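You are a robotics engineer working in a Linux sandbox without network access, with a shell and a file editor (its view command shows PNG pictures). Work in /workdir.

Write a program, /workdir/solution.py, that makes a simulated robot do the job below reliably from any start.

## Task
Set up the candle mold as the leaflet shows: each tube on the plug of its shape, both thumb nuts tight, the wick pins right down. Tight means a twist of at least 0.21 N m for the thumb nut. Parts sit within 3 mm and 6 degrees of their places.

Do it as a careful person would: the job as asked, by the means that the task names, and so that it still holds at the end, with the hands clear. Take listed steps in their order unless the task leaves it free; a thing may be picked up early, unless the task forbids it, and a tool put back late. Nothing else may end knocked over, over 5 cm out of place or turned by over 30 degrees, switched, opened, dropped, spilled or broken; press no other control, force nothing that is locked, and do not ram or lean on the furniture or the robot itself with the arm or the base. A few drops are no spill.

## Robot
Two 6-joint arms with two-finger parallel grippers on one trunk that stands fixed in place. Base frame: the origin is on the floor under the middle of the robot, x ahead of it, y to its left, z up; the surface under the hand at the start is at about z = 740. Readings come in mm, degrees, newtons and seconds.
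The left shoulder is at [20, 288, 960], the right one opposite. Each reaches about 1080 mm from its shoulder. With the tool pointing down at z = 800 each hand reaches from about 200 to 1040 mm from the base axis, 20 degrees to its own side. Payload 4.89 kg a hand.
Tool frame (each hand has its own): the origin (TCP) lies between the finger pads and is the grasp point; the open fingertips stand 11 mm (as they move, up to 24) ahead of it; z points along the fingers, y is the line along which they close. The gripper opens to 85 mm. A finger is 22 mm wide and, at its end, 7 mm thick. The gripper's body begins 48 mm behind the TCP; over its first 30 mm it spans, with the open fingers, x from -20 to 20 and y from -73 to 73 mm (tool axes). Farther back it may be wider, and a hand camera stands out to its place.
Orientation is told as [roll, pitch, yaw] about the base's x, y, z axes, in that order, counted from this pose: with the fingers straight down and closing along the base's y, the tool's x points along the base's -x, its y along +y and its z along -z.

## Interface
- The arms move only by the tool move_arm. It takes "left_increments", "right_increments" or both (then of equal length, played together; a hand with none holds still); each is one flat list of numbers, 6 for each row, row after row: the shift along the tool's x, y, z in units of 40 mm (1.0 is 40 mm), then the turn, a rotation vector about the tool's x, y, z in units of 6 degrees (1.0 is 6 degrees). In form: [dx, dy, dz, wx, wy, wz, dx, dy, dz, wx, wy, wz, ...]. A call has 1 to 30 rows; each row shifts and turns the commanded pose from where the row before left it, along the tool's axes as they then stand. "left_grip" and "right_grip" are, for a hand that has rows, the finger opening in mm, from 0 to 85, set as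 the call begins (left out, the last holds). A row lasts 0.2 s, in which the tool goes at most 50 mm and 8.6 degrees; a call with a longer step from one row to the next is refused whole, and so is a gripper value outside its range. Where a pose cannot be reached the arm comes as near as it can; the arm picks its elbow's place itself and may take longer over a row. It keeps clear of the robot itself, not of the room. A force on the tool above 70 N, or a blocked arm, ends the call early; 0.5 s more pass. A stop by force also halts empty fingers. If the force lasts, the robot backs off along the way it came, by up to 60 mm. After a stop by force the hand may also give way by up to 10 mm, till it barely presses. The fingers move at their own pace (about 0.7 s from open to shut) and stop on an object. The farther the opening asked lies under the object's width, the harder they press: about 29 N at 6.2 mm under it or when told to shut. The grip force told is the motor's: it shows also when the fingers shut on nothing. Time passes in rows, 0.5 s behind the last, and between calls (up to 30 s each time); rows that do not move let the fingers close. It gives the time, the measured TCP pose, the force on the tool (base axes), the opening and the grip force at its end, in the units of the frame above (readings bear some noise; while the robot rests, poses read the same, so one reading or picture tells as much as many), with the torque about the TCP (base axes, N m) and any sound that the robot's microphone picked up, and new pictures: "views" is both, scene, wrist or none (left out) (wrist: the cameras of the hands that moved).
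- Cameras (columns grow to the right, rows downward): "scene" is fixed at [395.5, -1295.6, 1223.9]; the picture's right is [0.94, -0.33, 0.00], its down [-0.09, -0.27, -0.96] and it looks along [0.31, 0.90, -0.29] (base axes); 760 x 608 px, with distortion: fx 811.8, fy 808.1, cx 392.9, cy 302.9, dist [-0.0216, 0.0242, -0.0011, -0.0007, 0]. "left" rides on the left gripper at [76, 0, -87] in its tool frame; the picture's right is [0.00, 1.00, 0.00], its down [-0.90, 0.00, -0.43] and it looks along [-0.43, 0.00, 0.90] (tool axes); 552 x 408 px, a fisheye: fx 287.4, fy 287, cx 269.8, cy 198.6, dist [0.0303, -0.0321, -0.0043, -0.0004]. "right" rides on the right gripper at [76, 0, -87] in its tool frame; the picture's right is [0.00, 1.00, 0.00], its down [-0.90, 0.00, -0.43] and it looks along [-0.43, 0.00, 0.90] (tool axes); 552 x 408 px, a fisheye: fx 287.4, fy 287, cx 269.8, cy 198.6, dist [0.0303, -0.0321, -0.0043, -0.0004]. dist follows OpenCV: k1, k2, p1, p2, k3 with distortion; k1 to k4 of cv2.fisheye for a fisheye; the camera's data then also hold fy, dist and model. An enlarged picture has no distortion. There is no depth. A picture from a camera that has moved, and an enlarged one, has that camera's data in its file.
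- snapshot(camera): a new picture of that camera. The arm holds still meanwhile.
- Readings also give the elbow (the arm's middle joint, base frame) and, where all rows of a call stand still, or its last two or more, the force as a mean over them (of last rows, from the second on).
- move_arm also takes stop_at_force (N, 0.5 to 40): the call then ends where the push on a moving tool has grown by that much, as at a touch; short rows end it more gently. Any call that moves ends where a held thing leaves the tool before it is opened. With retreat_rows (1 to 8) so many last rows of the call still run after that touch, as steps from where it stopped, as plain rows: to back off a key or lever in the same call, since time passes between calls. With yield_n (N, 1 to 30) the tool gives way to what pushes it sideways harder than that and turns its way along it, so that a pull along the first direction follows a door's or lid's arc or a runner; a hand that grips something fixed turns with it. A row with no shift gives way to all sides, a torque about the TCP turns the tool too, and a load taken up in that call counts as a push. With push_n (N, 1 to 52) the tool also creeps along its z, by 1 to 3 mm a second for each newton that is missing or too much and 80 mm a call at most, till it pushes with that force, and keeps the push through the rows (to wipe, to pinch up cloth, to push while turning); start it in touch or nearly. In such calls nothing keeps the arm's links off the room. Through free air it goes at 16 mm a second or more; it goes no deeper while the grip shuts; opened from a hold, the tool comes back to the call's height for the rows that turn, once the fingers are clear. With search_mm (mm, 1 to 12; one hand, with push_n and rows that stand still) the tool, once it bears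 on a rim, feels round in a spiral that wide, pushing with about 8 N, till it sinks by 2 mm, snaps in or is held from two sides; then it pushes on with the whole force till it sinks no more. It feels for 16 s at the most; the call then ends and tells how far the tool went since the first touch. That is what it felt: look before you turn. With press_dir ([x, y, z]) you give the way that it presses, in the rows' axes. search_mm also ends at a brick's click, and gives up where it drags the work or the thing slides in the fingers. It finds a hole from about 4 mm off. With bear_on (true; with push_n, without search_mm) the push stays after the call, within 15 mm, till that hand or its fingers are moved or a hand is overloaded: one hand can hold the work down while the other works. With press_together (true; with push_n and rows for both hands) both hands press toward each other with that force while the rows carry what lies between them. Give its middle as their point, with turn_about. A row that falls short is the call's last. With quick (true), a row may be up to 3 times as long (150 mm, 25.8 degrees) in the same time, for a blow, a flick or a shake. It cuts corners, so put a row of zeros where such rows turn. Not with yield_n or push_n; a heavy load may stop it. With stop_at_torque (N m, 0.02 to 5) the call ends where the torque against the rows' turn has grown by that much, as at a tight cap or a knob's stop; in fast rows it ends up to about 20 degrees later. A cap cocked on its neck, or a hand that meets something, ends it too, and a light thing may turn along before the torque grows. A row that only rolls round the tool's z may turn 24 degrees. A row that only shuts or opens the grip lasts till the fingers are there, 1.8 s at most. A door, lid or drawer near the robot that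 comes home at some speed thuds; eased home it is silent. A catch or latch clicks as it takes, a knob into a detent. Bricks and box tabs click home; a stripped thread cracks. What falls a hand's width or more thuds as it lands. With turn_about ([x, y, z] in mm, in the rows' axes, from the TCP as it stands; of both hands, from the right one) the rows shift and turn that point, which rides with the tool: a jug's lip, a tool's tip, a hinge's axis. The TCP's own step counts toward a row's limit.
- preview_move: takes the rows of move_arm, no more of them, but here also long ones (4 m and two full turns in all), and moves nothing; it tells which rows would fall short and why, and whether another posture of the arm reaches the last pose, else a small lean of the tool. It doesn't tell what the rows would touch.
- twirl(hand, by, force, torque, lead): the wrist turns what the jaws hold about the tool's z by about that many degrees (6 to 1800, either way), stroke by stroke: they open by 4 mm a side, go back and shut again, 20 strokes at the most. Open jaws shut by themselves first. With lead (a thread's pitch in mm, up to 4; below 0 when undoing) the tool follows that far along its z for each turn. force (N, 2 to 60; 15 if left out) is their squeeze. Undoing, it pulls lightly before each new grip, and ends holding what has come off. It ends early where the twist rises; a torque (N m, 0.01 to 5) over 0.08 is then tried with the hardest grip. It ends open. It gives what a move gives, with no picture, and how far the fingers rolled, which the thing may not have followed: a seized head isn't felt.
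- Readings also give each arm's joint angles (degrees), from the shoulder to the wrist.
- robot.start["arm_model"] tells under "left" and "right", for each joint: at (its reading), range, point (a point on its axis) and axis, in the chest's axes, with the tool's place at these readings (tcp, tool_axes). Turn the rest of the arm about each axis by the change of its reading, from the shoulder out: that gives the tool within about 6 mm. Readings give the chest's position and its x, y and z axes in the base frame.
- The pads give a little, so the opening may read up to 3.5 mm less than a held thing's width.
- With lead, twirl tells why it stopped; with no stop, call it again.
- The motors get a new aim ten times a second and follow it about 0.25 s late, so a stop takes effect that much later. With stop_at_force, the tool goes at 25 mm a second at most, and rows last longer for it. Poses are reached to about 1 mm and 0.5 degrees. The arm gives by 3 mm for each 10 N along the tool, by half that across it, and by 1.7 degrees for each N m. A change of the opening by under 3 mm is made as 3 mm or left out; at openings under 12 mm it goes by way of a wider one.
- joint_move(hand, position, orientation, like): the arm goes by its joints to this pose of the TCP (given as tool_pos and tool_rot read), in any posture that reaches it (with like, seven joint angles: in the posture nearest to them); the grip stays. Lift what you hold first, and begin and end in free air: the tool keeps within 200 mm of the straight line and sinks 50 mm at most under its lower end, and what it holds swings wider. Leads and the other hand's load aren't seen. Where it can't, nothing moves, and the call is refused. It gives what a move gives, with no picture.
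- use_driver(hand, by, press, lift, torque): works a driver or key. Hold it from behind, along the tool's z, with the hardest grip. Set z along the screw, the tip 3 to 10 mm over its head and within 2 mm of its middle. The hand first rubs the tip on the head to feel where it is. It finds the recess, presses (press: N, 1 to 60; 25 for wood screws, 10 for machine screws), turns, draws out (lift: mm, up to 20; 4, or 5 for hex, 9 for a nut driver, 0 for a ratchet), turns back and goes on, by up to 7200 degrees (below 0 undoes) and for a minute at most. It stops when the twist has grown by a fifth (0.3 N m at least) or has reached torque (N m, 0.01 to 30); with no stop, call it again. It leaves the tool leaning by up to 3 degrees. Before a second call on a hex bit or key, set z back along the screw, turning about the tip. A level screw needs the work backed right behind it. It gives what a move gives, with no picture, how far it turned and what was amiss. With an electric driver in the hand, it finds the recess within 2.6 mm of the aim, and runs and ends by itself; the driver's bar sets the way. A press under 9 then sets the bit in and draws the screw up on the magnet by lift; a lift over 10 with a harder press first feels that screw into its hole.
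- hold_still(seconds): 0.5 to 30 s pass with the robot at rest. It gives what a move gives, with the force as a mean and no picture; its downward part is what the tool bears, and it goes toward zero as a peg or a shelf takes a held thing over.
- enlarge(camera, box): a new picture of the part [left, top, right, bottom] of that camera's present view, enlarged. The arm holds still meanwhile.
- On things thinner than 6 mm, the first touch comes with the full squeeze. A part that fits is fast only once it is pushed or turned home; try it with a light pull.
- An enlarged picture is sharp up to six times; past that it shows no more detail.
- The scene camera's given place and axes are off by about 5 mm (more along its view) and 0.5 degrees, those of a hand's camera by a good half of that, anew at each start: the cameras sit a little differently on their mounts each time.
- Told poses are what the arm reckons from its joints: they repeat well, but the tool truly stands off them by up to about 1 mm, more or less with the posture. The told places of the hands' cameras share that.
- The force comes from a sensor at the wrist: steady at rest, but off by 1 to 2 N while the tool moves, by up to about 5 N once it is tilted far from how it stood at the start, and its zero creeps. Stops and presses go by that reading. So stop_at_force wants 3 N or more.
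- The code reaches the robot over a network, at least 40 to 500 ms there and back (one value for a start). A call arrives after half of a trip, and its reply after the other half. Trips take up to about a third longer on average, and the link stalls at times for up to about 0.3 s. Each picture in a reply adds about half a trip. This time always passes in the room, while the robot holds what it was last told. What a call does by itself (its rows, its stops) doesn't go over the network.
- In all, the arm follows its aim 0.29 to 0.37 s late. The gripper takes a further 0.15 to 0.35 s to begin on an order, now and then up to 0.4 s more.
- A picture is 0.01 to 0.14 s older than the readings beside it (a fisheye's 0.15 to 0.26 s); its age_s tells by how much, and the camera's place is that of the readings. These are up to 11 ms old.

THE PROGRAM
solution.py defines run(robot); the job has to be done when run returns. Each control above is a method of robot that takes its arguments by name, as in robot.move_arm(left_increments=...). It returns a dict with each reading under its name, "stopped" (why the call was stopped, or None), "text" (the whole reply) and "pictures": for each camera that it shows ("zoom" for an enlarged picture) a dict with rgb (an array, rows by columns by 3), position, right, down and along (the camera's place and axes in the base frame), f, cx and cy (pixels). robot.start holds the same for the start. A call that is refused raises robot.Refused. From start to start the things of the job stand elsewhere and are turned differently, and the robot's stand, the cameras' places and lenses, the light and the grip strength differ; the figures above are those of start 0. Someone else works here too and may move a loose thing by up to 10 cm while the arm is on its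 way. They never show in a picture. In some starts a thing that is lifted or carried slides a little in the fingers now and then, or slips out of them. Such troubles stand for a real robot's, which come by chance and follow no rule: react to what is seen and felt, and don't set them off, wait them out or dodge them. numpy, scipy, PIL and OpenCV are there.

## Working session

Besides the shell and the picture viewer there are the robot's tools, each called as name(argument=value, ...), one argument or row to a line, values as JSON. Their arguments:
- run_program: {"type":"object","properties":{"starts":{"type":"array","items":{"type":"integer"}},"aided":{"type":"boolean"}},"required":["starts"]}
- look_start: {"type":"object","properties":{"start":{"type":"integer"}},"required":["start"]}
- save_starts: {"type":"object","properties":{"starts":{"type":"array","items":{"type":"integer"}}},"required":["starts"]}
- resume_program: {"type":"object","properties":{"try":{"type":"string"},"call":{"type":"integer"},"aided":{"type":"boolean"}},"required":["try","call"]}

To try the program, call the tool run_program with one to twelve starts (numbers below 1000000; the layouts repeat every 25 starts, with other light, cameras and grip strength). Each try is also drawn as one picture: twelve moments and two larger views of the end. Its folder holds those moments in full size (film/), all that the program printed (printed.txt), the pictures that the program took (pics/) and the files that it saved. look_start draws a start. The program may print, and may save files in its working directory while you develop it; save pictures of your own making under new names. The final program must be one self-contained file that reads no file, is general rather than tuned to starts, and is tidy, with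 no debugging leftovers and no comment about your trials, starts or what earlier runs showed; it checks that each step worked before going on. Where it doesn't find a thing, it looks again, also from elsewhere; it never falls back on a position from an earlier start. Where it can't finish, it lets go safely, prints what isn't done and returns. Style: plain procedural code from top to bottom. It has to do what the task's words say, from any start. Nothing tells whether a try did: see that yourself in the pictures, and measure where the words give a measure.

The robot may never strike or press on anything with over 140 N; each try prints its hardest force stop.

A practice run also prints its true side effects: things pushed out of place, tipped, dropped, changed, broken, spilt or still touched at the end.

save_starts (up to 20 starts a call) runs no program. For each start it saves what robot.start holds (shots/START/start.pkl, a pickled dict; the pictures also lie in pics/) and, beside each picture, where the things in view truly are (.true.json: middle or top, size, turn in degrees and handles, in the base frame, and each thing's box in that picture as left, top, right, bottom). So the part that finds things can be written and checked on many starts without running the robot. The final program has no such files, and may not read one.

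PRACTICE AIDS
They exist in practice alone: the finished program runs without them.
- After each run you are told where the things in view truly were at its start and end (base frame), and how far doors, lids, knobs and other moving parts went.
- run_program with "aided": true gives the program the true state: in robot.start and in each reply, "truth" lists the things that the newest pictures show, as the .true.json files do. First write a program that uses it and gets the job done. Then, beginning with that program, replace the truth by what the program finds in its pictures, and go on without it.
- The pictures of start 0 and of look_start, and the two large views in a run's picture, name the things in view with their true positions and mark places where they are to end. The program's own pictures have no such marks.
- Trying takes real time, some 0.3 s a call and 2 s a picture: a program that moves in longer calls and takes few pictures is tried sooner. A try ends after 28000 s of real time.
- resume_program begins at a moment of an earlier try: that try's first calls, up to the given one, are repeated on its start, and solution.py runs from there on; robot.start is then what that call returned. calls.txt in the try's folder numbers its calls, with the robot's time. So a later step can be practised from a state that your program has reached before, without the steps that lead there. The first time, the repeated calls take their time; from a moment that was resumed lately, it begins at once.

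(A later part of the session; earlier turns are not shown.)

```bash
cd /workdir && cat src/50_arm.py src/60_look.py
```

```text
# ---------------------------------------------------------------- moving the arms

state = SimpleNamespace()


class Trouble(Exception):
    """A step went otherwise than planned."""


def call(control, **arguments):
    reply = getattr(state.robot, control)(**arguments)
    state.readings.update(reply)
    return reply


def play(hand, rows, **options):
    """Play rows of shifts (mm) and turns (degrees), and tell why the arm stopped short, if it did."""
    for first in range(0, len(rows), 30):
        options[f"{hand}_increments"] = (np.array(rows[first:first + 30]) / (40, 40, 40, 6, 6, 6)).ravel().tolist()
        stopped = call("move_arm", **options)["stopped"]
        if stopped:
            return stopped
    return None


def tool_of(hand):
    pose = frame(state.readings[f"{hand}_tool_pos"])
    pose[:3, :3] = Rotation.from_euler("xyz", state.readings[f"{hand}_tool_rot"], degrees=True).as_matrix()
    return pose @ frame(turn=(0, 180, 0))


def gap_of(hand):
    return state.readings[f"{hand}_finger_gap"]


def posture(hand, tool):
    """The arm at a tool pose: the reach it has to spare, the angle of its last joint, points along its wrist."""
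    side = 1 if hand == "left" else -1
    shoulder = np.array([60, 420 * side, 960])
    wrist = apply(tool, (0, 0, -242)) - shoulder
    radius = max(np.hypot(*wrist[:2]), 140)
    heading = np.arctan2(wrist[1], wrist[0]) + side * np.arcsin(134 / radius)
    across = np.array([-np.sin(heading), np.cos(heading), 0])
    outward = unit(np.cross(tool[:3, 2], across))
    links = wrist + np.array([(0, 0), (-100, 0), (-100, 67 * side), (-100, 134 * side)]) @ (outward, across)
    return SimpleNamespace(spare=817 - norm(links[-1]), wrist=links + shoulder,
                           last_joint=np.degrees(np.arctan2(outward @ tool[:3, 1], -outward @ tool[:3, 0])))


def reachable(hand, tool, spare=4):
    if tool[2, 2] > -0.45:
        return False
    arm = posture(hand, tool)
    return arm.spare > spare and abs(arm.last_joint) < 168


def path_between(hand, start, goal, step, turn):
    """Evenly spaced tool poses along a straight line, spinning the way round that the last joint allows."""
    ends = []
    for pose in (start, goal):
        axis = np.cross(UP, -pose[:3, 2])
        lean = unit(axis) * np.degrees(np.arctan2(norm(axis), -pose[2, 2]))
        ends.append(np.concatenate([pose[:3, 3], lean, [yaw_of(frame(turn=-lean) @ pose) + 180]]))
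    change = ends[1] - ends[0]
    wrist_turn = posture(hand, goal).last_joint - posture(hand, start).last_joint
    change[6] = wrap(change[6] + wrist_turn) - wrist_turn
    count = int(np.ceil(max(norm(change[:3]) / step, (norm(change[3:6]) + abs(change[6])) / turn, 1)))
    stages = [ends[0] + change * i / count for i in range(count + 1)]
    return [frame(stage[:3], stage[3:6]) @ pointing_down(0, 0, 0, stage[6]) for stage in stages]


def move(hand, *goals, step=40, turn=8, rest=0, grip=None, **options):
    """Take the tool through these poses, and tell why it stopped short, if it did."""
    poses = [tool_of(hand)]
    for goal in goals:
        poses += path_between(hand, poses[-1], goal, step, turn)[1:]
    changes = [inv(before) @ after for before, after in zip(poses, poses[1:])]
    if grip is not None:
        options[f"{hand}_grip"] = float(grip)
    return play(hand, [[*change[:3, 3], *turn_of(change)] for change in changes] + [[0] * 6] * rest, **options)


def snapshot(hand):
    picture = state.robot.snapshot(camera=hand)["pictures"][hand]
    return make_view(picture, tool_of(hand), gap_of(hand), state.mount[hand])


def lens_view(hand, tool, gap):
    """What the hand camera would take in from a tool pose; its image is not a new one."""
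    view = SimpleNamespace(**vars(state.lens[hand]))
    view.camera = tool @ state.mount[hand] @ inv(view.tool) @ view.camera
    view.tool, view.screens = tool, gripper_blocks(tool, gap)
    return view


def close_view(hand, points, margin=8.0, screens=()):
    """An enlarged picture of those points that are in sight, with a margin in mm round them."""
    view = lens_view(hand, tool_of(hand), gap_of(hand))
    points = points[in_sight(view, points, 2, screens)]
    if not len(points):
        return snapshot(hand)
    pixels, size = project(view, points), np.array(view.image.shape[1::-1])
    border = margin * view.focal[0] / norm(points - view.camera[:3, 3], axis=1).min()
    side = np.clip(np.ptp(pixels, axis=0).max() + 2 * border, 92, 300)
    corner = np.clip((pixels.min(axis=0) + pixels.max(axis=0) - side) / 2, 0, size - side)
    picture = state.robot.enlarge(camera=hand, box=[int(v) for v in (*corner, *corner + side)])["pictures"]["zoom"]
    return make_view(picture, tool_of(hand), gap_of(hand), state.mount[hand])


def load_blocks(hand, tool):
    """The blocks of the part in this hand, if there is one, at a tool pose."""
    part = state.held[hand]
    return solids(part.kind, tool @ part.in_hand) if part else []


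def outward_of(hand, tool):
    """The level direction in which the arm stretches to a tool pose."""
    return unit(tool[:3, 3] * (1, 1, 0) - (60, 420 if hand == "left" else -420, 0))


def leaned(hand, tool, lean):
    """The tool pose with its wrist leaned toward the arm, which lets it reach farther."""
    return frame(tool[:3, 3], np.cross(outward_of(hand, tool), UP) * lean) @ frame(-tool[:3, 3]) @ tool


def aloft(hand, tool):
    """The pose above a tool pose at which hand and load clear everything; it leans if need be."""
    for lean in range(0, 35, 4):
        pose = leaned(hand, tool, lean)
        lowest = bottom_of(gripper_blocks(pose, 0) + load_blocks(hand, pose))
        pose = raised(pose, max(0, TABLE + STUD_TOP + (28 if state.held[hand] else 18) - lowest))
        if posture(hand, pose).spare > 4:
            break
    return pose


def travel(hand, goal, grip=None):
    """Go up, across and down to a pose, feeling for obstacles on the way down; a short step is made straight."""
    other = HANDS[hand == "right"]
    if tool_of(other)[0, 3] > 450:
        park(other)
    above, stopped = aloft(hand, goal), None
    near = norm((goal - tool_of(hand))[:2, 3]) < 12 and norm(turn_of(inv(goal) @ tool_of(hand))) < 10
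    if not near:
        stopped = move(hand, aloft(hand, tool_of(hand)), above, step=25, rest=1, grip=grip)
    if not stopped and (near or norm(above - goal) > 0.01):
        stopped = move(hand, goal, step=10, turn=3, rest=1, grip=grip, stop_at_force=8)
    if stopped:
        raise Trouble(stopped)


def park(hand):
    move(hand, aloft(hand, tool_of(hand)), pointing_down(400, 480 if hand == "left" else -480, 1080))


def set_gap(hand, gap):
    move(hand, grip=gap, rest=1)


def settle(hand, goal, probes):
    """Bring the probes (tool frame) right over their places; the arm only takes steps of 1 mm and 0.5 degrees."""
    for attempt in range(10):
        tool = tool_of(hand)
        miss = apply(goal, probes) - apply(tool, probes)
        askew = abs(turn_of(goal @ inv(tool))).max() > 0.3 + 0.03 * attempt
        if not askew and norm(miss[:, :2], axis=1).max() < 0.4 + 0.05 * attempt and abs(miss[:, 2]).max() < 2:
            return
        stopped = move(hand, goal if askew else frame(miss.mean(axis=0)) @ tool, step=10, turn=3, stop_at_force=8)
        if stopped:
            raise Trouble(stopped)


def lower(hand, height, force):
    """Go straight down till the TCP is at a height or the hand feels a push, and tell how far it fell short."""
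    tool = tool_of(hand)
    move(hand, raised(tool, height - tool[2, 3]), step=10, stop_at_force=force)
    return tool_of(hand)[2, 3] - height


def lift(hand, height):
    stopped = move(hand, raised(tool_of(hand), height), step=8)
    if stopped:
        raise Trouble(stopped)


# ---------------------------------------------------------------- looking for parts and measuring them

STATIONS = (("right", 660, -480, 0), ("right", 660, -150, 0), ("right", 850, -450, 150), ("right", 840, -130, 165),
            ("left", 660, 170, 0), ("left", 845, 150, -165))
LEAST_SHARE = {"base": 0.45, "seal": 0.33, "bar": 0.45, "nut": 0.45, "pin": 0.35, **dict.fromkeys(TUBES, 0.44)}


def edge_points(kind, pose, eye):
    return apply(pose, outline(kind, apply(inv(pose), eye))[0])


def shown(view, kind, pose):
    """The share of a part's outline that a view takes in."""
    return in_sight(view, edge_points(kind, pose, view.camera[:3, 3]), 6).mean()


def best_views(views, kind, pose):
    """Up to three views that show a part well, the fullest and nearest first."""
    def merit(view):
        return shown(view, kind, pose) ** 3 / norm(view.camera[:3, 3] - pose[:3, 3]) ** 2
    views = sorted(views, key=merit, reverse=True)
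    return [view for view in views[:3] if merit(view) >= 0.45 * merit(views[0])]


def stack_blocks(base_pose):
    """The blocks of the parts on the mold, for any pose of the base."""
    shift = base_pose @ inv(state.base.pose)
    return [block for part in state.parts if part.where == "mold" for block in solids(part.kind, shift @ part.pose)]


def middle_of(kind, pose):
    """A part's frame, shifted to the middle of the zone where it is gripped."""
    return pose @ frame((0, 0, np.mean(GRIP_ZONE[kind]) if kind in GRIP_ZONE else 0))


def slack_of(kind, pose):
    """How far a rough pose of a part may be off, along and about the part's axes."""
    if kind in ("seal", "bar", "base"):
        return {"seal": (12, 8, 8, 6, 4, 3), "bar": (14, 8, 5, 2, 4, 3), "base": (10, 10, 3, 0.5, 0.5, 3)}[kind]
    spin = 10 if SIDES.get(kind) else 0.01
    if lean_of(pose) > 45:
        return (5, 2, 6, 10 if kind == "pin" else 2, 10, spin / 5)
    if pose[2, 3] > TABLE + 20:
        return (6, 6, 5, 4, 4, spin)
    return (6, 6, 2, 1.5, 1.5, spin) if kind == "pin" else (6, 6, 2, 0.4, 0.4, spin)


def recognise(views, kind, groups):
    """Of each group of guesses, the one that fits the pictures best; the best match of all comes first."""
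    found = []
    for guesses in groups:
        chosen = best_views(views, kind, guesses[0])
        screens = stack_blocks(guesses[0]) if kind == "base" else ()

        def refit(pose, among):
            return fit(kind, pose, among, slack_of(kind, pose), 10, middle_of(kind, pose), screens)

        match = max((refit(guess, chosen[:1]) for guess in guesses), key=lambda match: match.support)
        chosen = best_views(views, kind, match.pose)
        if kind == "pin" and fallen(match.pose):
            match = refit(match.pose, chosen)
        match.share = np.mean([fit(kind, match.pose, [view], (5, 5, 4, 1, 0.5, 1), 8, screens=screens).share for view in chosen])
        found.append(match)
    return sorted(found, key=lambda match: -match.share)


def within_reach(hand, tool, spare=8):
    """The tool pose, drawn toward the arm as far as is needed to reach it."""
    while posture(hand, tool).spare < spare:
        tool = frame(outward_of(hand, tool) * -5) @ tool
    return tool


def survey():
    """Pictures of the whole work area; each survey looks from other places than the one before."""
    shift = frame(((0, 0, 0), (-50, 60, 30), (30, -70, 0), (-110, -40, 60))[state.surveys % 4])
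    state.surveys += 1
    views = {hand: [] for hand in HANDS}
    for hand, x, y, yaw in STATIONS:
        station = within_reach(hand, shift @ pointing_down(x, y, 1050, yaw))
        travel(hand, station, grip=None if state.held[hand] else 85)
        views[hand].append(snapshot(hand))
        views[hand][-1].screens += load_blocks(hand, tool_of(hand))
    return views


def calibrate(hand):
    """Find where the camera truly sits on the hand, by looking at the base while the hand turns and shifts."""
    centre = within_reach(hand, pointing_down(*state.base.pose[:2, 3], 1000))
    straight = centre @ frame(turn=(0, 0, -posture(hand, centre).last_joint))
    views = []
    for turn, shift in ((-115, 0), (115, 0), (0, 0), (0, 100)):
        travel(hand, straight @ frame((shift, 0, 0), (0, 0, turn)))
        views.append(close_view(hand, edge_points("base", state.base.pose, tool_of(hand)[:3, 3]), 15))
    match = fit("base", level(state.base.pose), views, (8, 8, 0.05, 0.3, 0.3, 1.5), 12, mount_slack=(3, 3, 3, 0.4, 0.4, 0.4))
    if match.share < 0.5:
        raise Trouble("the base is not where it was seen")
    state.mount[hand] = match.mount @ state.mount[hand]
    state.base.pose = match.pose


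def screens_for(hand, tool, target):
    """What may hide a part from the hand camera: the load and the other parts."""
    blocks = load_blocks(hand, tool)
    for part in state.parts:
        if part.where == "mold" and (target.where != "mold" or part.order > target.order):
            blocks += solids(part.kind, part.pose)
    return [(pose, half + 1) for pose, half in blocks]


def shift_mold(shift):
    for part in (state.base, *state.parts):
        if part.where == "mold":
            part.pose = shift @ part.pose


def viewpoint(hand, kind, pose, near, probes, target):
    """The tool pose, turned like `near` and not far from it, whose picture pins down some points of a part best."""
    def doubt(tool):
        view = lens_view(hand, tool, gap_of(hand))
        eye = view.camera[:3, 3]
        points, tangent = outline(kind, apply(inv(pose), eye))[:2]
        points, tangent = apply(pose, points), tangent @ pose[:3, :3].T
        seen = in_sight(view, points, 12, screens_for(hand, tool, target))
        edges = SimpleNamespace(points=points[seen], across=unit(np.cross(points - eye, tangent))[seen])
        terms = motion_terms(edges, pose) * (1000 / norm(edges.points - eye, axis=1))[:, None]
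        spread = inv(terms.T @ terms + 0.01 * np.eye(6))
        ends = SimpleNamespace(points=np.repeat(probes, 3, axis=0), across=np.tile(np.eye(3), (len(probes), 1)))
        levers = motion_terms(ends, pose)
        return np.sqrt(np.trace(levers @ spread @ levers.T) / len(probes)) + 0.001 * norm(tool - near)
    options = [frame(pose[:3, :3] @ (x, y, z)) @ aloft(hand, near)
               for x in (-80, -40, 0, 40, 80) for y in (-70, -35, 0, 35, 70) for z in (0, 50)]
    return min((tool for tool in options if reachable(hand, tool)), key=doubt, default=aloft(hand, near))


def look_at(hand, kind, guesses, margin=8.0, screens=()):
    """An enlarged picture that takes in a part at any of these poses."""
    eye = lens_view(hand, tool_of(hand), 0).camera[:3, 3]
    return close_view(hand, np.vstack([edge_points(kind, guess, eye) for guess in guesses]), margin, screens)


def best_fit(kind, guesses, views, slack=None, reach=8, about=None, screens=()):
    """Fit a part to close pictures, beginning with each of the guesses till one leads to a clear match."""
    look = "bar over mold" if kind == "bar" and guesses[0][2, 3] > TABLE + 60 else kind
    matches = []
    for guess in guesses:
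        doubt, pivot = (slack, about) if slack else (slack_of(kind, guess), middle_of(kind, guess))
        matches += [fit(look, guess, views, np.multiply(doubt, scale), reach * scale, pivot, screens)
                    for scale in (1.0, 0.5)]
        if max(match.share for match in matches) > 0.75:
            break
    return max(matches, key=lambda match: match.share)


def measure(hand, kind, guesses, slack, reach, about=None, screens=(), margin=8.0):
    return best_fit(kind, guesses, [look_at(hand, kind, guesses, margin, screens)], slack, reach, about, screens)


def stances(kind, pose):
    """The ways in which a part may truly lie that seems to be at a pose."""
    middle = middle_of(kind, pose)
    if kind in ("seal", "bar"):
        return [pose, level(pose), raised(level(pose), REST_HEIGHT)]
    if kind == "nut":
        return [pose, *nut_stances(frame(middle[:3, 3] - UP * np.interp(pose[2, 2], (-1, 0, 1), (6, 14, 10))))]
    if kind == "pin" and fallen(pose):
        return [raised(middle @ frame(turn=(pitch, 0, 0)) @ inv(middle) @ pose, height)
                for height in (0, -6, 6) for pitch in (0, -10, 10)]
    return [pose]


def measure_loose(hand, part, hover):
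    """Measure a part before it is taken: from just above, or from two sides if it has fallen or was missed."""
    kind, guesses = part.kind, stances(part.kind, part.pose)
    middle, views, places = middle_of(kind, part.pose)[:3, 3], [], [hover]
    if fallen(part.pose) or part.failed:
        centre = apply(solids(kind, part.pose)[0][0], (0, 0, 0))
        above = pointing_down(*centre, np.degrees(np.arctan2(-hover[0, 1], hover[1, 1])))
        places = [within_reach(hand, aloft(hand, above @ frame((-30, side, 0)))) for side in (-35, 35)]
    for place in places:
        travel(hand, place, grip=WIDTH[kind] + 25)
        screens = screens_for(hand, place, part)
        views.append(look_at(hand, kind, guesses, screens=screens))
    match = best_fit(kind, guesses, views, screens=screens)
    if match.share < (0.4 if len(views) == 1 else 0.33):
        part.where = "lost"
        state.misses.append(middle)
        raise Trouble(f"the {kind} is not where it was seen")
    part.pose = match.pose


def measure_target(hand, target, near, probes):
    """Measure the base, or the bar on it, from close to the tool pose that will work on it."""
    shift_mold(level(state.base.pose) @ inv(state.base.pose))
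    travel(hand, viewpoint(hand, target.kind, target.pose, near, probes, target))
    match = measure(hand, target.kind, [target.pose], (4, 4, 0.5, 0.15, 0.15, 1.5), 8,
                    screens=screens_for(hand, tool_of(hand), target))
    if match.share < 0.4:
        state.stale = True
        raise Trouble(f"the {target.kind} is not where it was seen")
    shift_mold(match.pose @ inv(target.pose))


def measure_load(hand):
    """Measure how the part sits in the fingers; it may have slid down or tipped in them."""
    part, tool = state.held[hand], tool_of(hand)
    squashed = np.diag([1, gap_of(hand) / WIDTH["seal"] if part.kind == "seal" else 1, 1, 1])
    floor, top = GRIP_ZONE[part.kind]
    guesses = [raised(tool @ frame(turn=(0, tip, 0)), -slide) @ part.in_hand @ squashed
               for tip in (0, -5, 5) for slide in np.arange(0, top - floor, 5)]
    kind = "whole pin" if part.kind == "pin" else part.kind
    match = measure(hand, kind, guesses, (3, 1, 3, 3, 3, 1), 6, about=tool)
    if match.share < 0.3:
        raise Trouble(f"the {part.kind} is not in the fingers as it should be")
    part.in_hand = inv(tool) @ match.pose @ inv(squashed)


def find_base(views):
    matches = recognise(views, "base", upright_guesses(views, "base") + [[state.base.pose]] * bool(state.calibrated))
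    if not matches or matches[0].share < LEAST_SHARE["base"]:
        raise Trouble("the base is not to be seen")
    pose = matches[0].pose
    flip = pose[:3, 0] @ state.base.pose[:3, 0] < 0
    shift_mold(level(pose @ frame(turn=(0, 0, 180 * flip))) @ inv(state.base.pose))


def find_loose_parts(views):
    """Give each loose part the best match of its kind that no other part explains."""
    loose, ranked = [part for part in state.parts if part.where in ("table", "lost")], []
    for kind in dict.fromkeys(part.kind for part in loose):
        groups, alike = upright_guesses(views, kind), [part for part in loose if part.kind == kind]
        if state.surveys > 1 and any(part.where == "lost" or fallen(part.pose) for part in alike):
            groups += fallen_guesses(views, kind) + [[part.pose] for part in alike]
        for match in recognise(views, kind, groups):
            middle = middle_of(kind, match.pose)[:3, 3]
            if match.share > LEAST_SHARE[kind]:
                ranked.append((match.share - sum(0.15 for miss in state.misses if norm(miss - middle) < 12),
                               kind, match.pose, middle))
    for part in loose:
        part.where = "lost"
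    for _, kind, pose, middle in sorted(ranked, key=lambda entry: -entry[0]):
        wanted = [part for part in loose if part.kind == kind and part.where == "lost"]
        known = [block for part in state.parts if part.where in ("table", "mold") for block in solids(part.kind, part.pose)]
        if wanted and all(distance_to(block, middle) > 1 for block in known):
            wanted[0].pose, wanted[0].where = pose, "table"


def find_parts():
    """Survey the table and bring the places of the base and of all loose parts up to date."""
    views = survey()
    find_base(views["right"] + views["left"])
    for hand in reversed(HANDS):
        if hand not in state.calibrated:
            calibrate(hand)
            state.calibrated.add(hand)
            views[hand] = [remounted(view, state.mount[hand]) for view in views[hand]]
    find_loose_parts(views["right"] + views["left"])
    state.spots = free_spots(views["right"] + views["left"])
    state.pin_holes = state.pin_holes or [part.pose for part in state.parts if part.kind == "pin"
                                          and part.where == "table" and not fallen(part.pose)]
    state.stale = False
```

```bash
cd /workdir && cat src/70_plan.py
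```

```text
# ---------------------------------------------------------------- choosing grips

SEAT = {"seal": BASE_TOP, "bar": BASE_TOP + SEAL_PLATE + TUBE_HEIGHT, "nut": 118.0,
        "pin": BASE_TOP + SEAL_PLATE + TUBE_HEIGHT + BAR_HEIGHT + PIN_HEAD - PIN_LENGTH,
        **dict.fromkeys(TUBES, BASE_TOP + SEAL_PLATE)}
ENTRY = {"seal": STUD_TOP, "bar": STUD_TOP, "nut": STUD_TOP, "pin": SEAT["bar"] + BAR_HEIGHT,
         **dict.fromkeys(TUBES, BASE_TOP + SEAL_TOP)}
WIDTH = {"seal": 58.0, "bar": 24.0, "nut": 29.0, "pin": 15.0, **dict.fromkeys(TUBES, 50.0)}
GRIP_ZONE = {"seal": (1.2, SEAL_PLATE), "bar": (2.5, BAR_HEIGHT), "nut": (4.5, NUT_HEIGHT),
             "pin": (PIN_LENGTH - PIN_HEAD + 3, PIN_LENGTH), **dict.fromkeys(TUBES, (45.0, TUBE_HEIGHT))}
PLAY, WRIST_RADIUS = 12.0, 55.0
DETOUR = 40.0


@cache
def gripper_points(gap):
    """Points on the hand's surface (tool frame) for any opening from this one down by PLAY."""
    half, tip = gap / 2, fingertip(gap - PLAY)
    slices = [((-11, 11), (half - 4, half + 7), tip), ((-11, 11), (half, half + 13.5), tip - 5),
              ((-11, 11), (half, half + 13.5), tip - 20), ((-14, 14), (half, half + 22), tip - 36),
              ((-19, 19), (half - 10, half + 32), tip - 45), ((-20, 20), (0, max(half + 32, 62)), -48),
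              ((-20, 20), (0, max(half + 32, 69)), -62), ((-57, 100), (0, 20), -80), ((-38, 38), (0, 38), -100),
              ((-60, 60), (0, 60), -185)]
    points = np.vstack([np.stack(np.meshgrid(*[np.linspace(low, high, int((high - low) / (7 if z > -70 else 14)) + 2)
                                               for low, high in (x, y)], [z]), -1).reshape(-1, 3) for x, y, z in slices])
    return np.vstack([points, points * (1, -1, 1)])


def crowding(hand, tool, width, blocks):
    """A cost that grows as the hand or the wrist comes near things, and is large where it would hit one."""
    points, wrist = apply(tool, gripper_points(width + PLAY)), posture(hand, tool).wrist
    cost = 100.0 * (min(points[:, 2].min(), wrist[:, 2].min() - WRIST_RADIUS) < TABLE - 2)
    for block in blocks:
        room = distance_to(block, wrist).min() - WRIST_RADIUS
        if distance_to(block, tool[:3, 3]) < 200:
            room = min(room, distance_to(block, points).min())
        cost += max(0.0, 8 - room) * 0.5 + 100 * (room < -1)
    return cost


def strain(hand, tool):
    """A cost that grows as the arm nears the end of its reach or of its last joint."""
    arm = posture(hand, tool)
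    return max(0, 30 - arm.spare) / 10 + abs(arm.last_joint) / 200


def obstacles(without):
    blocks = solids("base", state.base.pose) + [box(hole, (-28, -28, -6), (28, 28, 30)) for hole in state.pin_holes]
    for part in state.parts:
        if part is not without and part.where in ("table", "mold"):
            blocks += solids(part.kind, part.pose)
            if part.kind == "bar":
                blocks.append(box(part.pose, (-140, -12, TABLE - part.pose[2, 3]), (140, 12, 0)))
    return blocks


def grip_on(kind, x, spin, tilt, roll=0):
    """A tool pose in an upright part's frame, with the pads on the part's grip zone."""
    (floor, top), width = GRIP_ZONE[kind], WIDTH[kind]
    pose = pointing_down(0, 0, 0, spin) @ frame(turn=(roll, tilt, 0))
    tip_height = floor + 9 * abs(pose[2, 0]) + 0.3 * width * abs(pose[2, 1])
    middle = np.array([x, 0, min((floor + top) / 2, floor + 15)])
    pose[:3, 3] = middle + pose[:3, 2] * ((middle[2] - tip_height) / -pose[2, 2] - fingertip(width))
    return pose


def grips(kind):
    """The ways to take an upright part: cost, the tool's pose in the part's frame, the width between the pads."""
    shifts, rolls = ((0, -20, 20, -35, 35), (0, -4, 4)) if kind in ("seal", "bar") else ((0,), (0,))
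    tilts = (0, -8, -15, -22, -30) if kind == "pin" else (0, -8, 8, -15, 15, -22, 22, -30, 30)
    return [(abs(x) / 8 + abs(tilt) / 4 + 3 * abs(roll), grip_on(kind, x, spin, tilt, roll), WIDTH[kind])
            for x in shifts for tilt in tilts for roll in rolls for spin in spins(kind)]


def leaning_grips(kind, pose):
    """The ways to take a fallen part: the fingers lean along it, so that the hand can turn it up.

    Each hold tells a point on the part's axis, how far back from it and under it the fingers' lowest
    corner goes, and the part's width there.
    """
    top = np.degrees(np.arctan2(pose[1, 2], pose[0, 2]))
    if kind in TUBES:
        headings, leans, holds = (top, top + 180), (45,), [(TUBE_HEIGHT / 2, 29, 16, 58 if kind == "hex" else 50)]
    elif kind == "pin":
        headings, leans = (top, top + 180), (45, 30, 15, 0)
        holds = [(PIN_LENGTH - PIN_HEAD / 2, 7, 6, 15), (70, 7, 4, 4), (52, 7, 3.5, 4), (35, 7, 3, 4)]
    elif pose[2, 2] < -0.7:
        headings, leans, holds = range(0, 360, 20), (45,), [(10, 4, 4.5, WIDTH[kind])]
    else:
        headings, leans, holds = (top,), (45,), [(10, 7, 12, WIDTH[kind])]
    return [(lean / 15 * (1 + camera_under / 90) + (6 - min(under, 6)) * 2,
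             inv(pose) @ standing(*apply(pose, (0, 0, along)), heading) @ frame((back, 0, -under), (0, lean, 0))
             @ pointing_down(-11, 0, fingertip(width), camera_under), width)
            for along, back, under, width in holds for heading in headings for lean in leans for camera_under in (0, 180)]


def spins(kind):
    """The turns about its axis that leave a part's gripped faces as they were."""
    step = {"seal": 180, "bar": 180, "hex": 60, "square": 90}.get(kind, 15)
    return range(0, 360, step)


def place_of(part, spin, height):
    """A part's pose at its place on the mold, turned by spin, with its underside at a height over the base's."""
    x = part.slot
    if part.kind in TUBES:
        x = PLUG_X[part.kind] * np.sign(state.base.pose[:3, 0] @ state.parts[0].pose[:3, 0])
    return state.base.pose @ standing(x, 0, height, spin)


def slant_of(in_hand):
    """The angle by which a held part is off upright while the fingers point down."""
    return np.degrees(np.arctan2(in_hand[0, 2], -in_hand[2, 2]))


def may_be_laid(kind, in_hand):
    return kind in ("nut", *TUBES) or (kind == "pin" and abs(slant_of(in_hand)) > 38)


def placing(hand, part, in_hand):
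    """The cost and the spin with which a hand best puts a part that it holds like this in its place.

    The spin is None where the part has to be laid on the table and taken anew.
    """
    best = (DETOUR if may_be_laid(part.kind, in_hand) else np.inf, None)
    if part.kind != "pin" and abs(slant_of(in_hand)) > 40:
        return best
    blocks = obstacles(part)
    for spin in spins(part.kind):
        seated = place_of(part, spin, SEAT[part.kind]) @ inv(in_hand)
        hover = place_of(part, spin, ENTRY[part.kind] + 12) @ inv(in_hand)
        if reachable(hand, seated) and reachable(hand, hover):
            cost = strain(hand, hover)
            if cost < best[0]:
                best = min(best, (cost + crowding(hand, seated, WIDTH[part.kind], blocks), spin), key=lambda option: option[0])
    return best


def similar(grip, other):
    return norm(grip[:3, 3] - other[:3, 3]) < 12 and abs(grip[:3, 1] @ other[:3, 1]) > 0.9


def choose_grip(part, hands=HANDS):
    """The best way to take a part and put it in its place; its cost is infinite if there is none."""
    blocks, options = obstacles(part), []
    for cost, grip, width in leaning_grips(part.kind, part.pose) if fallen(part.pose) else grips(part.kind):
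        cost += sum(15 for failed in part.failed if similar(grip, failed))
        for hand in hands:
            tool = part.pose @ grip
            if reachable(hand, tool) and reachable(hand, raised(tool, 55), 1):
                options.append(SimpleNamespace(cost=cost + strain(hand, raised(tool, 55)), hand=hand, grip=grip, width=width))
    best, known = SimpleNamespace(cost=np.inf), {}
    for option in sorted(options, key=lambda option: option.cost):
        if option.cost < best.cost:
            option.cost += crowding(option.hand, part.pose @ option.grip, option.width, blocks)
        if option.cost < best.cost:
            key = option.hand, *inv(option.grip)[:3, 2:].round(2).flat
            if key not in known:
                known[key] = placing(option.hand, part, inv(option.grip))[0]
            option.cost += known[key]
            best = min(best, option, key=lambda option: option.cost)
    return best


def choose_spot(part):
    """The tool pose that lays the held part on bare table, a step nearer to upright and handy for the next grip."""
    hand, slant = part.hand, slant_of(part.in_hand)
    rest = np.sign(slant) * (87 if part.kind == "pin" else 90 * (abs(slant) > 90))
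    blocks = obstacles(part)

    def awkwardness(spot):
        place, room = spot
        spare = posture(hand, raised(place, 60) @ pointing_down(0, 0, 0)).spare
        return max(0, 110 - room) / 5 + max(0, 200 - spare) / 10 + norm(place[:3, 3] - state.base.pose[:3, 3]) / 50

    options = []
    for place, _ in sorted(state.spots, key=awkwardness)[:3]:
        for yaw in range(0, 360, 30):
            tool = pointing_down(0, 0, 0, yaw) @ frame(turn=(0, slant - rest, 0))
            load = load_blocks(hand, tool)
            tool = place @ frame(-np.array([*load[0][0][:2, 3], bottom_of(load)])) @ tool
            if reachable(hand, tool, 30):
                laid = SimpleNamespace(**{**vars(part), "pose": tool @ part.in_hand, "failed": []})
                options.append((strain(hand, tool) + crowding(hand, tool, part.width, blocks) + choose_grip(laid).cost, tool))
    return min(options, key=lambda option: option[0], default=(0, part.pose @ inv(part.in_hand)))[1]


def choose_swing(nut):
    """The hand, its pose at the start of a stroke (about the nut's foot) and the stroke that turn a nut best."""
    foot, blocks, options = standing(*nut.pose[:3, 3]), obstacles(nut), []
    for hand in HANDS:
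        middle = posture(hand, pointing_down(*nut.pose[:3, 3])).last_joint
        for tilt in (0, -8, -15, -22, -30):
            for half in range(10, 121 if tilt else 151, 10):
                ends = [grip_on("nut", 0, middle + side * half, tilt) for side in (1, -1)]
                if not all(reachable(hand, raised(foot @ end, 12)) and crowding(hand, foot @ end, nut.width, blocks) < 100
                           for end in ends):
                    break
                options.append((half + tilt + (hand == nut.hand) - strain(hand, foot @ ends[0]), hand, ends[0], 2 * half))
    if not options:
        raise Trouble("a nut is out of reach")
    return max(options, key=lambda option: option[0])[1:]
```

```bash
cd /workdir && cat src/80_job.py; cat dev/dbg.py dev/e1.py dev/inject.py dev/build.py
```

```text
# ---------------------------------------------------------------- taking parts and putting them in place

def holds(hand, part):
    squeezing = state.readings[f"{hand}_grasp_force"] > 1.5
    return squeezing and abs(gap_of(hand) - part.width) < (9 if part.kind == "seal" else 3.5)


def plan_grip(part, hands):
    plan = choose_grip(part, hands)
    if np.isinf(plan.cost):
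        part.where = "lost"
        raise Trouble(f"the {part.kind} is out of reach")
    return plan


def take(part):
    """Measure a part, close the fingers on it, lift it and look how it sits in them."""
    plan, seemed = plan_grip(part, HANDS), part.pose
    measure_loose(plan.hand, part, raised(part.pose @ plan.grip, 55))
    if fallen(seemed) or fallen(part.pose):
        plan = plan_grip(part, [plan.hand])
    hand, grip, width = plan.hand, plan.grip, plan.width
    part.width = width
    tool = part.pose @ grip
    travel(hand, raised(tool, 38), grip=width + PLAY)
    blocked = lower(hand, tool[2, 3], 5) > 2.5
    if not blocked:
        # The rubber seal would be squashed out of shape by the full squeeze.
        set_gap(hand, width - 7 if part.kind == "seal" else 0)
    if blocked or not holds(hand, part):
        part.failed.append(grip)
        set_gap(hand, width + PLAY)
        raise Trouble(f"the fingers did not close on the {part.kind}")
    part.in_hand, part.hand, part.where, part.tries = inv(grip), hand, "hand", 0
    if part.kind in TUBES and abs(slant_of(part.in_hand)) > 90:
        other_end_up = frame((0, 0, TUBE_HEIGHT), (180, 0, 0))
        part.pose, part.in_hand = part.pose @ other_end_up, part.in_hand @ other_end_up
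    state.held[hand] = part
    lift(hand, 50)
    travel(hand, aloft(hand, tool_of(hand)))
    measure_load(hand)


def release(hand):
    state.held[hand] = None
    set_gap(hand, gap_of(hand) + PLAY)
    lift(hand, 40)


def lay_down(part):
    """Set the held part on the table, on a free spot or back where it came from, and let go once it rests."""
    hand = part.hand
    tool = choose_spot(part) if may_be_laid(part.kind, part.in_hand) else part.pose @ inv(part.in_hand)
    travel(hand, raised(tool, 25))
    lower(hand, tool[2, 3] - 8, 4)
    part.pose, part.where, part.failed = tool_of(hand) @ part.in_hand, "table", []
    release(hand)


def wiggle(hand, radius, twist):
    """Circle and twist the load under a light push, so that it drops past the edge on which it has caught."""
    centre = tool_of(hand)
    goals = [frame(centre[:3, 3] + radius * np.array([np.cos(phase), np.sin(phase), 0]),
                   (0, 0, twist * np.sin(2 * phase))) @ frame(-centre[:3, 3]) @ centre
             for phase in np.linspace(0, 2 * np.pi, 25)[1:]]
    move(hand, *goals, centre, push_n=4, press_dir=(-centre[2, :3]).tolist())


def feed_down(hand, height):
    """Lower the load till the TCP is at a height, and tell whether it got there."""
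    part = state.held[hand]
    kind = part.kind
    for radius in (0.8, 0.8, 1.4, 2.0, None):
        short = lower(hand, height - 3, 5) - 3
        if not holds(hand, part):
            part.pose = raised(tool_of(hand) @ part.in_hand, -short)
            raise Trouble(f"the {kind} left the fingers")
        if short < (2 if kind == "bar" else 4.5):
            return True
        if radius:
            wiggle(hand, radius, 0.9 if kind in ("seal", "bar") else 0)
    return False


def put(part, spin):
    """Lower the held part onto its place and let go of it there."""
    hand, kind = part.hand, part.kind
    probes = np.array([(-STUD_X, 0, 0), (STUD_X, 0, 0)] if kind in ("seal", "bar") else [(0, 0, 0)], float)

    def tool_at(height):
        return place_of(part, spin, height) @ inv(part.in_hand)

    hover = ENTRY[kind] + 8
    target = next(other for other in state.parts if other.kind == "bar") if kind == "pin" else state.base
    measure_target(hand, target, tool_at(hover), apply(place_of(part, spin, hover), probes))
    # A pin's point is only seen well beside the dark bar.
    aside = unit(tool_at(hover)[:3, 0] * (-1, -1, 0)) * (28 if kind == "pin" else 0)
    travel(hand, within_reach(hand, frame(aside) @ tool_at(hover + 25 * (kind in TUBES)), 3))
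    measure_load(hand)
    settle(hand, tool_at(hover), apply(part.in_hand, probes))
    if not feed_down(hand, tool_at(SEAT[kind])[2, 3]):
        move(hand, tool_at(hover), step=8, turn=3)
        raise Trouble(f"the {kind} did not go down")
    part.pose, part.where = place_of(part, spin, SEAT[kind]), "mold"
    release(hand)


def inspect(part):
    """Look whether a part that was let go sits in its place."""
    hand = part.hand
    slack = (1, 1, 5, 0.5, 0.5, 0.01) if part.kind in ("pin", "nut") else (2, 2, 4, 3, 2, 2)
    match = measure(hand, part.kind, [part.pose], slack, 6, screens=screens_for(hand, tool_of(hand), part))
    offset = inv(part.pose) @ match.pose
    if match.share < 0.35:
        part.where = "lost"
    elif norm(offset[:3, 3]) > 3 or lean_of(offset) > (1.5 if part.kind in ("seal", "bar") else 4):
        part.pose, part.where = match.pose, "table"
    if part.where != "mold":
        raise Trouble(f"the {part.kind} does not sit in its place")


def recover():
    """After a trouble: note what has left the fingers, and lift the hands clear."""
    for hand in HANDS:
        part = state.held[hand]
        if part and not holds(hand, part):
            part.where, state.held[hand] = "lost", None
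        if not state.held[hand] and state.readings[f"{hand}_grasp_force"] > 1.5:
            set_gap(hand, min(85, gap_of(hand) + PLAY))
        move(hand, aloft(hand, tool_of(hand)), step=10, turn=3)


def persist(step, *arguments):
    """Do a step; after a trouble get clear, look again where need be, and try anew."""
    for attempts_left in reversed(range(12)):
        try:
            if state.stale:
                find_parts()
            return step(*arguments)
        except Trouble:
            if not attempts_left:
                raise
            recover()


def install(part):
    """Bring a part to its place; one that has fallen over is first turned up again, grip by grip."""
    for _ in range(4):
        if part.where == "lost":
            find_parts()
        if part.where == "lost":
            raise Trouble(f"a {part.kind} is not to be seen")
        if part.where == "table":
            take(part)
        spin = placing(part.hand, part, part.in_hand)[1]
        part.tries += 1
        if spin is not None and part.tries <= 3:
            put(part, spin)
            return inspect(part)
        lay_down(part)
    raise Trouble(f"the {part.kind} cannot be brought to its place")


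# ---------------------------------------------------------------- the thumb nuts

PITCH, NUT_SEAT = 1.25, SEAT["bar"] + BAR_HEIGHT
SNUG, TIGHT_ENOUGH, TIGHT = 0.12, 0.235, 0.32


def swing(hand, grip, angle, step, **options):
    """Turn the hand clockwise about the axis of the nut that it holds by this grip."""
    nut, before = inv(grip), tool_of(hand)
    if lean_of(grip) > 1:
        options["turn_about"], step = nut[:3, 3].tolist(), min(step, 8)
    count = int(np.ceil(abs(angle) / step))
    stopped = play(hand, [[0, 0, 0, *nut[:3, 2].round(6) * -angle / count]] * count, **options)
    if stopped and "torque" not in stopped:
        raise Trouble(stopped)
    return (turn_of(before @ inv(tool_of(hand)))[2] + 20) % 360 - 20, bool(stopped)


def twist_on(hand, nut):
    """The wrist's torque reading about a nut's axis."""
    lever = (tool_of(hand)[:3, 3] - nut.pose[:3, 3]) / 1000
    return state.readings[f"{hand}_torque"][2] + np.cross(lever, state.readings[f"{hand}_contact_force"])[2]


def measure_nut(hand, nut):
    """Measure a nut on its stud, and tell how far it is from the bar."""
    match = measure(hand, "nut", [nut.pose], (3, 3, 3, 0.3, 0.3, 0.01), 5, margin=10)
    if match.share < 0.4:
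        state.stale = True
        raise Trouble("a nut is not where it was seen")
    nut.pose = match.pose
    return nut.pose[2, 3] - state.base.pose[2, 3] - NUT_SEAT


def approach_nut(nut):
    hand, grip, stroke = choose_swing(nut)
    travel(hand, aloft(hand, standing(*nut.pose[:3, 3]) @ grip), grip=WIDTH["nut"] + PLAY)
    return hand, grip, stroke


def grasp_nut(hand, grip, nut):
    """Close the fingers on a nut, and tell the torque reading from just before."""
    start = standing(*nut.pose[:3, 3]) @ grip
    if tool_of(hand)[2, 3] > start[2, 3] + 8:
        move(hand, raised(start, 22), step=10, turn=3)
    settle(hand, start, inv(grip)[None, :3, 3])
    idle = twist_on(hand, nut)
    set_gap(hand, 0)
    if not holds(hand, nut):
        raise Trouble("the fingers did not close on a nut")
    return idle


def run_down(nut, clearance):
    """Screw a nut down till it is that near the bar, or snug on it."""
    hand, grip, stroke = approach_nut(nut)
    for _ in range(int(3000 / stroke) + 4):
        left_over = measure_nut(hand, nut)
        if clearance and left_over < clearance + 0.4:
            return lift(hand, 25)
        grasp_nut(hand, grip, nut)
        angle = min(stroke, (left_over - clearance) / PITCH * 360) if clearance else stroke
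        angle, resisted = swing(hand, grip, angle, 24, yield_n=3, stop_at_torque=SNUG)
        set_gap(hand, WIDTH["nut"] + 9)
        if resisted and left_over - angle / 360 * PITCH < 2:
            return lift(hand, 25)
        swing(hand, grip, -angle, 24)
    raise Trouble("a nut does not come down")


def tighten(nut):
    """Turn a nut on in short steps till it stands the full twist, or the fingers slip on it once it is tight enough."""
    hand, grip, stroke = approach_nut(nut)
    peak, step = 0.0, 13.0
    for _ in range(int(1000 / stroke) + 2):
        measure_nut(hand, nut)
        idle, angle, done = grasp_nut(hand, grip, nut), 0.0, False
        while not done and angle < stroke - 5:
            step = min(step, stroke - angle)
            swing(hand, grip, step, 16, yield_n=3)
            twist = twist_on(hand, nut) - idle
            angle, peak = angle + step, max(peak, twist)
            done = twist > TIGHT or (peak > TIGHT_ENOUGH and twist < peak - 0.15)
            step = np.clip((TIGHT_ENOUGH - peak) * 400, 13, 47)
        set_gap(hand, WIDTH["nut"] + 9)
        if done:
            return lift(hand, 25)
        swing(hand, grip, -angle, 24)
    raise Trouble("a nut does not get tight")


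def clamp(first, second):
    """Bring the nuts down and tighten them by turns, so that the bar stays level."""
    persist(run_down, first, 2)
    persist(run_down, second, 0)
    for nut in (first, second, first):
        persist(tighten, nut)


# ---------------------------------------------------------------- the job

def begin(robot):
    state.robot, state.readings = robot, dict(robot.start)
    state.mount = {hand: np.eye(4) for hand in HANDS}
    state.held = dict.fromkeys(HANDS)
    state.lens = {hand: make_view(robot.start["pictures"][hand], tool_of(hand), 85, np.eye(4)) for hand in HANDS}
    state.calibrated, state.surveys, state.stale = set(), 0, True
    state.spots, state.pin_holes, state.misses = [], [], []
    state.base = SimpleNamespace(kind="base", order=0, where="mold", pose=np.eye(4))
    places = [("seal", 0), *((tube, 0) for tube in TUBES), ("bar", 0), ("nut", -STUD_X), ("nut", STUD_X),
              *(("pin", x) for x in PLUG_X.values())]
    state.parts = [SimpleNamespace(kind=kind, order=order, slot=slot, where="lost", pose=np.eye(4), failed=[],
                                   width=WIDTH[kind])
                   for order, (kind, slot) in enumerate(places, 1)]


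def let_go():
    """Put down whatever is still held, and take both hands clear of the work."""
    for hand in HANDS:
        try:
            recover()
            if state.held[hand]:
                lay_down(state.held[hand])
        except (Trouble, state.robot.Refused) as trouble:
            print(f"Could not put down what the {hand} hand holds: {trouble}")
    for hand in HANDS:
        park(hand)


def run(robot):
    begin(robot)
    nuts, pins = ([part for part in state.parts if part.kind == kind] for kind in ("nut", "pin"))
    steps = [(f"putting on the {NAMES[part.kind]}", persist, install, part) for part in state.parts if part.kind != "pin"]
    steps += [("tightening the thumb nuts", clamp, *nuts)]
    steps += [("putting in a wick pin", persist, install, pin) for pin in pins]
    for done, (_, step, *arguments) in enumerate(steps):
        try:
            step(*arguments)
        except (Trouble, robot.Refused) as trouble:
            print(f"Stopped: {trouble}. Not done: " + ", ".join(name for name, *_ in steps[done:]) + ".")
            break
    else:
        print("The mold is set up.")
    let_go()

# ================= development only
import pickle, os, time, traceback
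np.set_printoptions(precision=2, suppress=True, linewidth=170)
import builtins
_log=open('log.txt','w')
def print(*a,**k): builtins.print(*a,file=_log,flush=True)
say=builtins.print
DBG = SimpleNamespace(pics=[], fits=[], n=0, calls=0)
def pr(T): return np.r_[T[:3,3], Rotation.from_matrix(T[:3,:3]).as_euler('xyz',degrees=True)].round(2)
_make_view = make_view
def make_view(picture, tool, gap, mount):
    v=_make_view(picture, tool, gap, mount); v.idx=len(DBG.pics)
    DBG.pics.append(({k:(cv2.imencode('.png',a)[1] if k=='rgb' else a) for k,a in picture.items()},tool,gap,mount.copy()))
    return v
_fit = fit
def fit(kind, guess, views, slack, reach, about=None, screens=(), mount_slack=None):
    m=_fit(kind, guess, views, slack, reach, about, screens, mount_slack)
    DBG.fits.append(dict(kind=kind,guess=guess,views=[v.idx for v in views],slack=slack,reach=reach,about=about,screens=screens,mount_slack=mount_slack,pose=m.pose,share=m.share,mount=m.mount))
    m.no=len(DBG.fits)-1;m.idx=[v.idx for v in views];m.guess=guess
    return m
_call = call
def call(control, **a):
    r=_call(control, **a); DBG.calls+=1
    h=a.get('hand') or ('left' if 'left_increments' in a else 'right')
    if r.get('stopped') or control!='move_arm' or 'push_n' in a or (h+"_grip" in a and len(a[h+"_increments"])==6):
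        print(f"    t{r['clock']:.0f} {control} {h}",{k:v for k,v in a.items() if 'incr' not in k and k!='hand'},r[h+'_tool_pos'],'F',r[h+'_contact_force'],'M',r[h+'_torque'],'gap',r[h+'_finger_gap'],r[h+'_grasp_force'],(r['stopped'] or '')[:110])
        if control!='move_arm' or 'search_mm' in a: print('      text:',' | '.join(l for l in r['text'].split('\n') if not l.startswith(('left_','right_','chest','clock')))[:500])
    return r
DBG.marks={}
class Counting:
    def __init__(s,r): s.r=r; s.start=r.start; s.Refused=r.Refused
    def __getattr__(s,n):
        def f(**k):
            DBG.n+=1; return getattr(s.r,n)(**k)
        return f
def mark(name):
    DBG.marks[DBG.n]=pickle.dumps({k:v for k,v in vars(state).items() if k not in('robot','readings','lens')})
    DBG.lens={h:dict(vars(v),image=v.image.shape) for h,v in state.lens.items()}
    print(f'== mark {DBG.n} {name} t={state.readings["clock"]:.0f} real={time.time()-DBG.t0:.0f}')
def restore(robot,blob):
    import base64
    n,st,lens=pickle.loads(base64.b64decode(blob));DBG.n=n
    vars(state).update(pickle.loads(st));state.robot=robot;state.readings=dict(robot.start)
    state.lens={h:SimpleNamespace(**dict(v,image=np.zeros(v['image'],np.float32))) for h,v in lens.items()}
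    if 'right_tool_pos' not in state.readings: call('hold_still',seconds=.5)
def dump():
    pickle.dump(dict(pics=DBG.pics,fits=DBG.fits,marks=DBG.marks,lens=getattr(DBG,'lens',None)),open('log.pkl','wb'))
def guarded(f):
    def run(robot):
        DBG.t0=time.time()
        try: f(Counting(robot))
        except Exception: print(traceback.format_exc());say(traceback.format_exc()[-150:])
        finally: dump()
    return run
class Trouble(Trouble):
    def __init__(s,t): print(f'  TROUBLE t{state.readings["clock"]:.0f} n{DBG.n}',t[:120]);say(f't{state.readings["clock"]:.0f}',t.split('hand): ')[-1][:40],end=' | '); super().__init__(t)
def _wrap(name,after=None,before=None):
    f=globals()[name]
    def g(*a,**k):
        if before: before(*a)
        r=f(*a,**k)
        if after: after(r,*a)
        return r
    globals()[name]=g
def _rel(h): return pr(inv(state.base.pose)@tool_of(h)@state.held[h].in_hand)
_wrap('choose_grip',lambda r,p,*a:p.where!='hand' and print(p.kind,'grip',round(r.cost,1),*((r.hand,r.width,pr(p.pose@r.grip)) if r.cost<1e9 else ())))
_wrap('measure_load',lambda r,h:print('  in hand',pr(state.held[h].in_hand),'gap',gap_of(h),state.readings[h+'_grasp_force']))
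_wrap('feed_down',lambda r,h,z:print('  touch',r,_rel(h)),lambda h,z:print('  hover',_rel(h)))
_wrap('measure_nut',lambda r,h,n:print(f'  left {r:.2f}'))
_wrap('swing',lambda r,h,g,a,s:a>0 and print(f'  swing {a:.0f} -> {r[0]:.0f} {r[1]}',state.readings[h+'_torque'],state.readings[h+'_contact_force']))
_wrap('grasp_nut',lambda r,h,g,n:print(f'  idle {r:.2f} now {twist_on(h,n):.2f}'))
_wrap('tighten',lambda r,n:print(f'  TIGHTENED {n.slot}'))
_wrap('best_fit',lambda m,k,g,*a:print(f'    fit#{m.no} {k} pics{m.idx} share {m.share:.2f}',pr(m.pose),'d',pr(inv(g[0])@m.pose)))
_wrap('find_parts',lambda r:print('  found',' '.join(f'{p.kind}:{p.where}'+(str(pr(p.pose).round()) if fallen(p.pose) else '') for p in state.parts if p.where!='mold')))
_wrap('choose_spot',lambda r,p:(print('  spot',pr(r),pr(r@p.in_hand)),say('lay',p.kind,end=' | ')))
_wrap('install',None,lambda p:mark(p.kind))
_wrap('clamp',None,lambda *a:mark('clamp'))
_run=run
def full(robot):
    if not BLOB: return _run(robot)
    global begin
    restore(robot,BLOB)
    for k in('spots','pin_holes','misses'): vars(state).setdefault(k,[])
    for p in state.parts: vars(p).setdefault('tries',0);vars(p).setdefault('width',WIDTH[p.kind])
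    begin=lambda r:None
    _install=install
    globals()['install']=lambda p:p.where=='mold' or _install(p)
    if all(p.where=='mold' for p in state.parts if p.kind=='nut') and getattr(DBG,'skip_clamp',1): globals()['clamp']=lambda *a:None
    _run(robot)
def print(*a,**k):
    builtins.print(*a,file=_log,flush=True)
    if str(a[0]).startswith(('Stopped:','The mold','Could not')): say(*a)

run=guarded(full)
# development only: drop parts at random
def _inject():
    ml=globals()['measure_load'];done=set();R=SimpleNamespace(rng=None)
    P={'seal':.4,'bar':.4,'nut':.6,'pin':.5}
    def g(hand):
        part=state.held[hand]
        if R.rng is None: R.rng=np.random.default_rng(int(state.base.pose[0,3]*100))
        rng=R.rng
        if part.order not in done:
            done.add(part.order)
            if rng.random()<P.get(part.kind,.35):
                t=tool_of(hand);low=(t@part.in_hand)[2,3]-TABLE
                if rng.random()<.55:
                    move(hand,raised(t,rng.uniform(50,150)-low),step=15);how='near'
                    if part.kind in('nut',*TUBES): move(hand,leaned(hand,tool_of(hand),rng.uniform(0,30)))
                else:
                    f=rng.uniform(.1,.8);d=(place_of(part,0,0)[:3,3]-t[:3,3])*(f,f,0)
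                    move(hand,within_reach(hand,frame(d)@t),step=25);how='way%.1f'%f
                set_gap(hand,min(85,gap_of(hand)+8));set_gap(hand,0)
                raise Trouble(f'DROP {part.kind} {how}')
        return ml(hand)
    globals()['measure_load']=g
_inject()
"""python3 dev/build.py [RUN:MARK] [extra files]: concatenate src/*.py (+ extras) into solution.py"""
import glob,sys,pickle,base64
a=sys.argv[1:];tail='\nBLOB=None\n' if a else ''
if a and ':' in a[0]:
    r,n=a.pop(0).split(':');L=pickle.load(open(f'/workdir/runs/{r}/log.pkl','rb'))
    tail='\nBLOB=%r\n'%base64.b64encode(pickle.dumps((int(n),L['marks'][int(n)],L['lens'])))
open('/workdir/solution.py','w').write(''.join(open(f).read() for f in sorted(glob.glob('/workdir/src/*.py'))+a)+tail)
```

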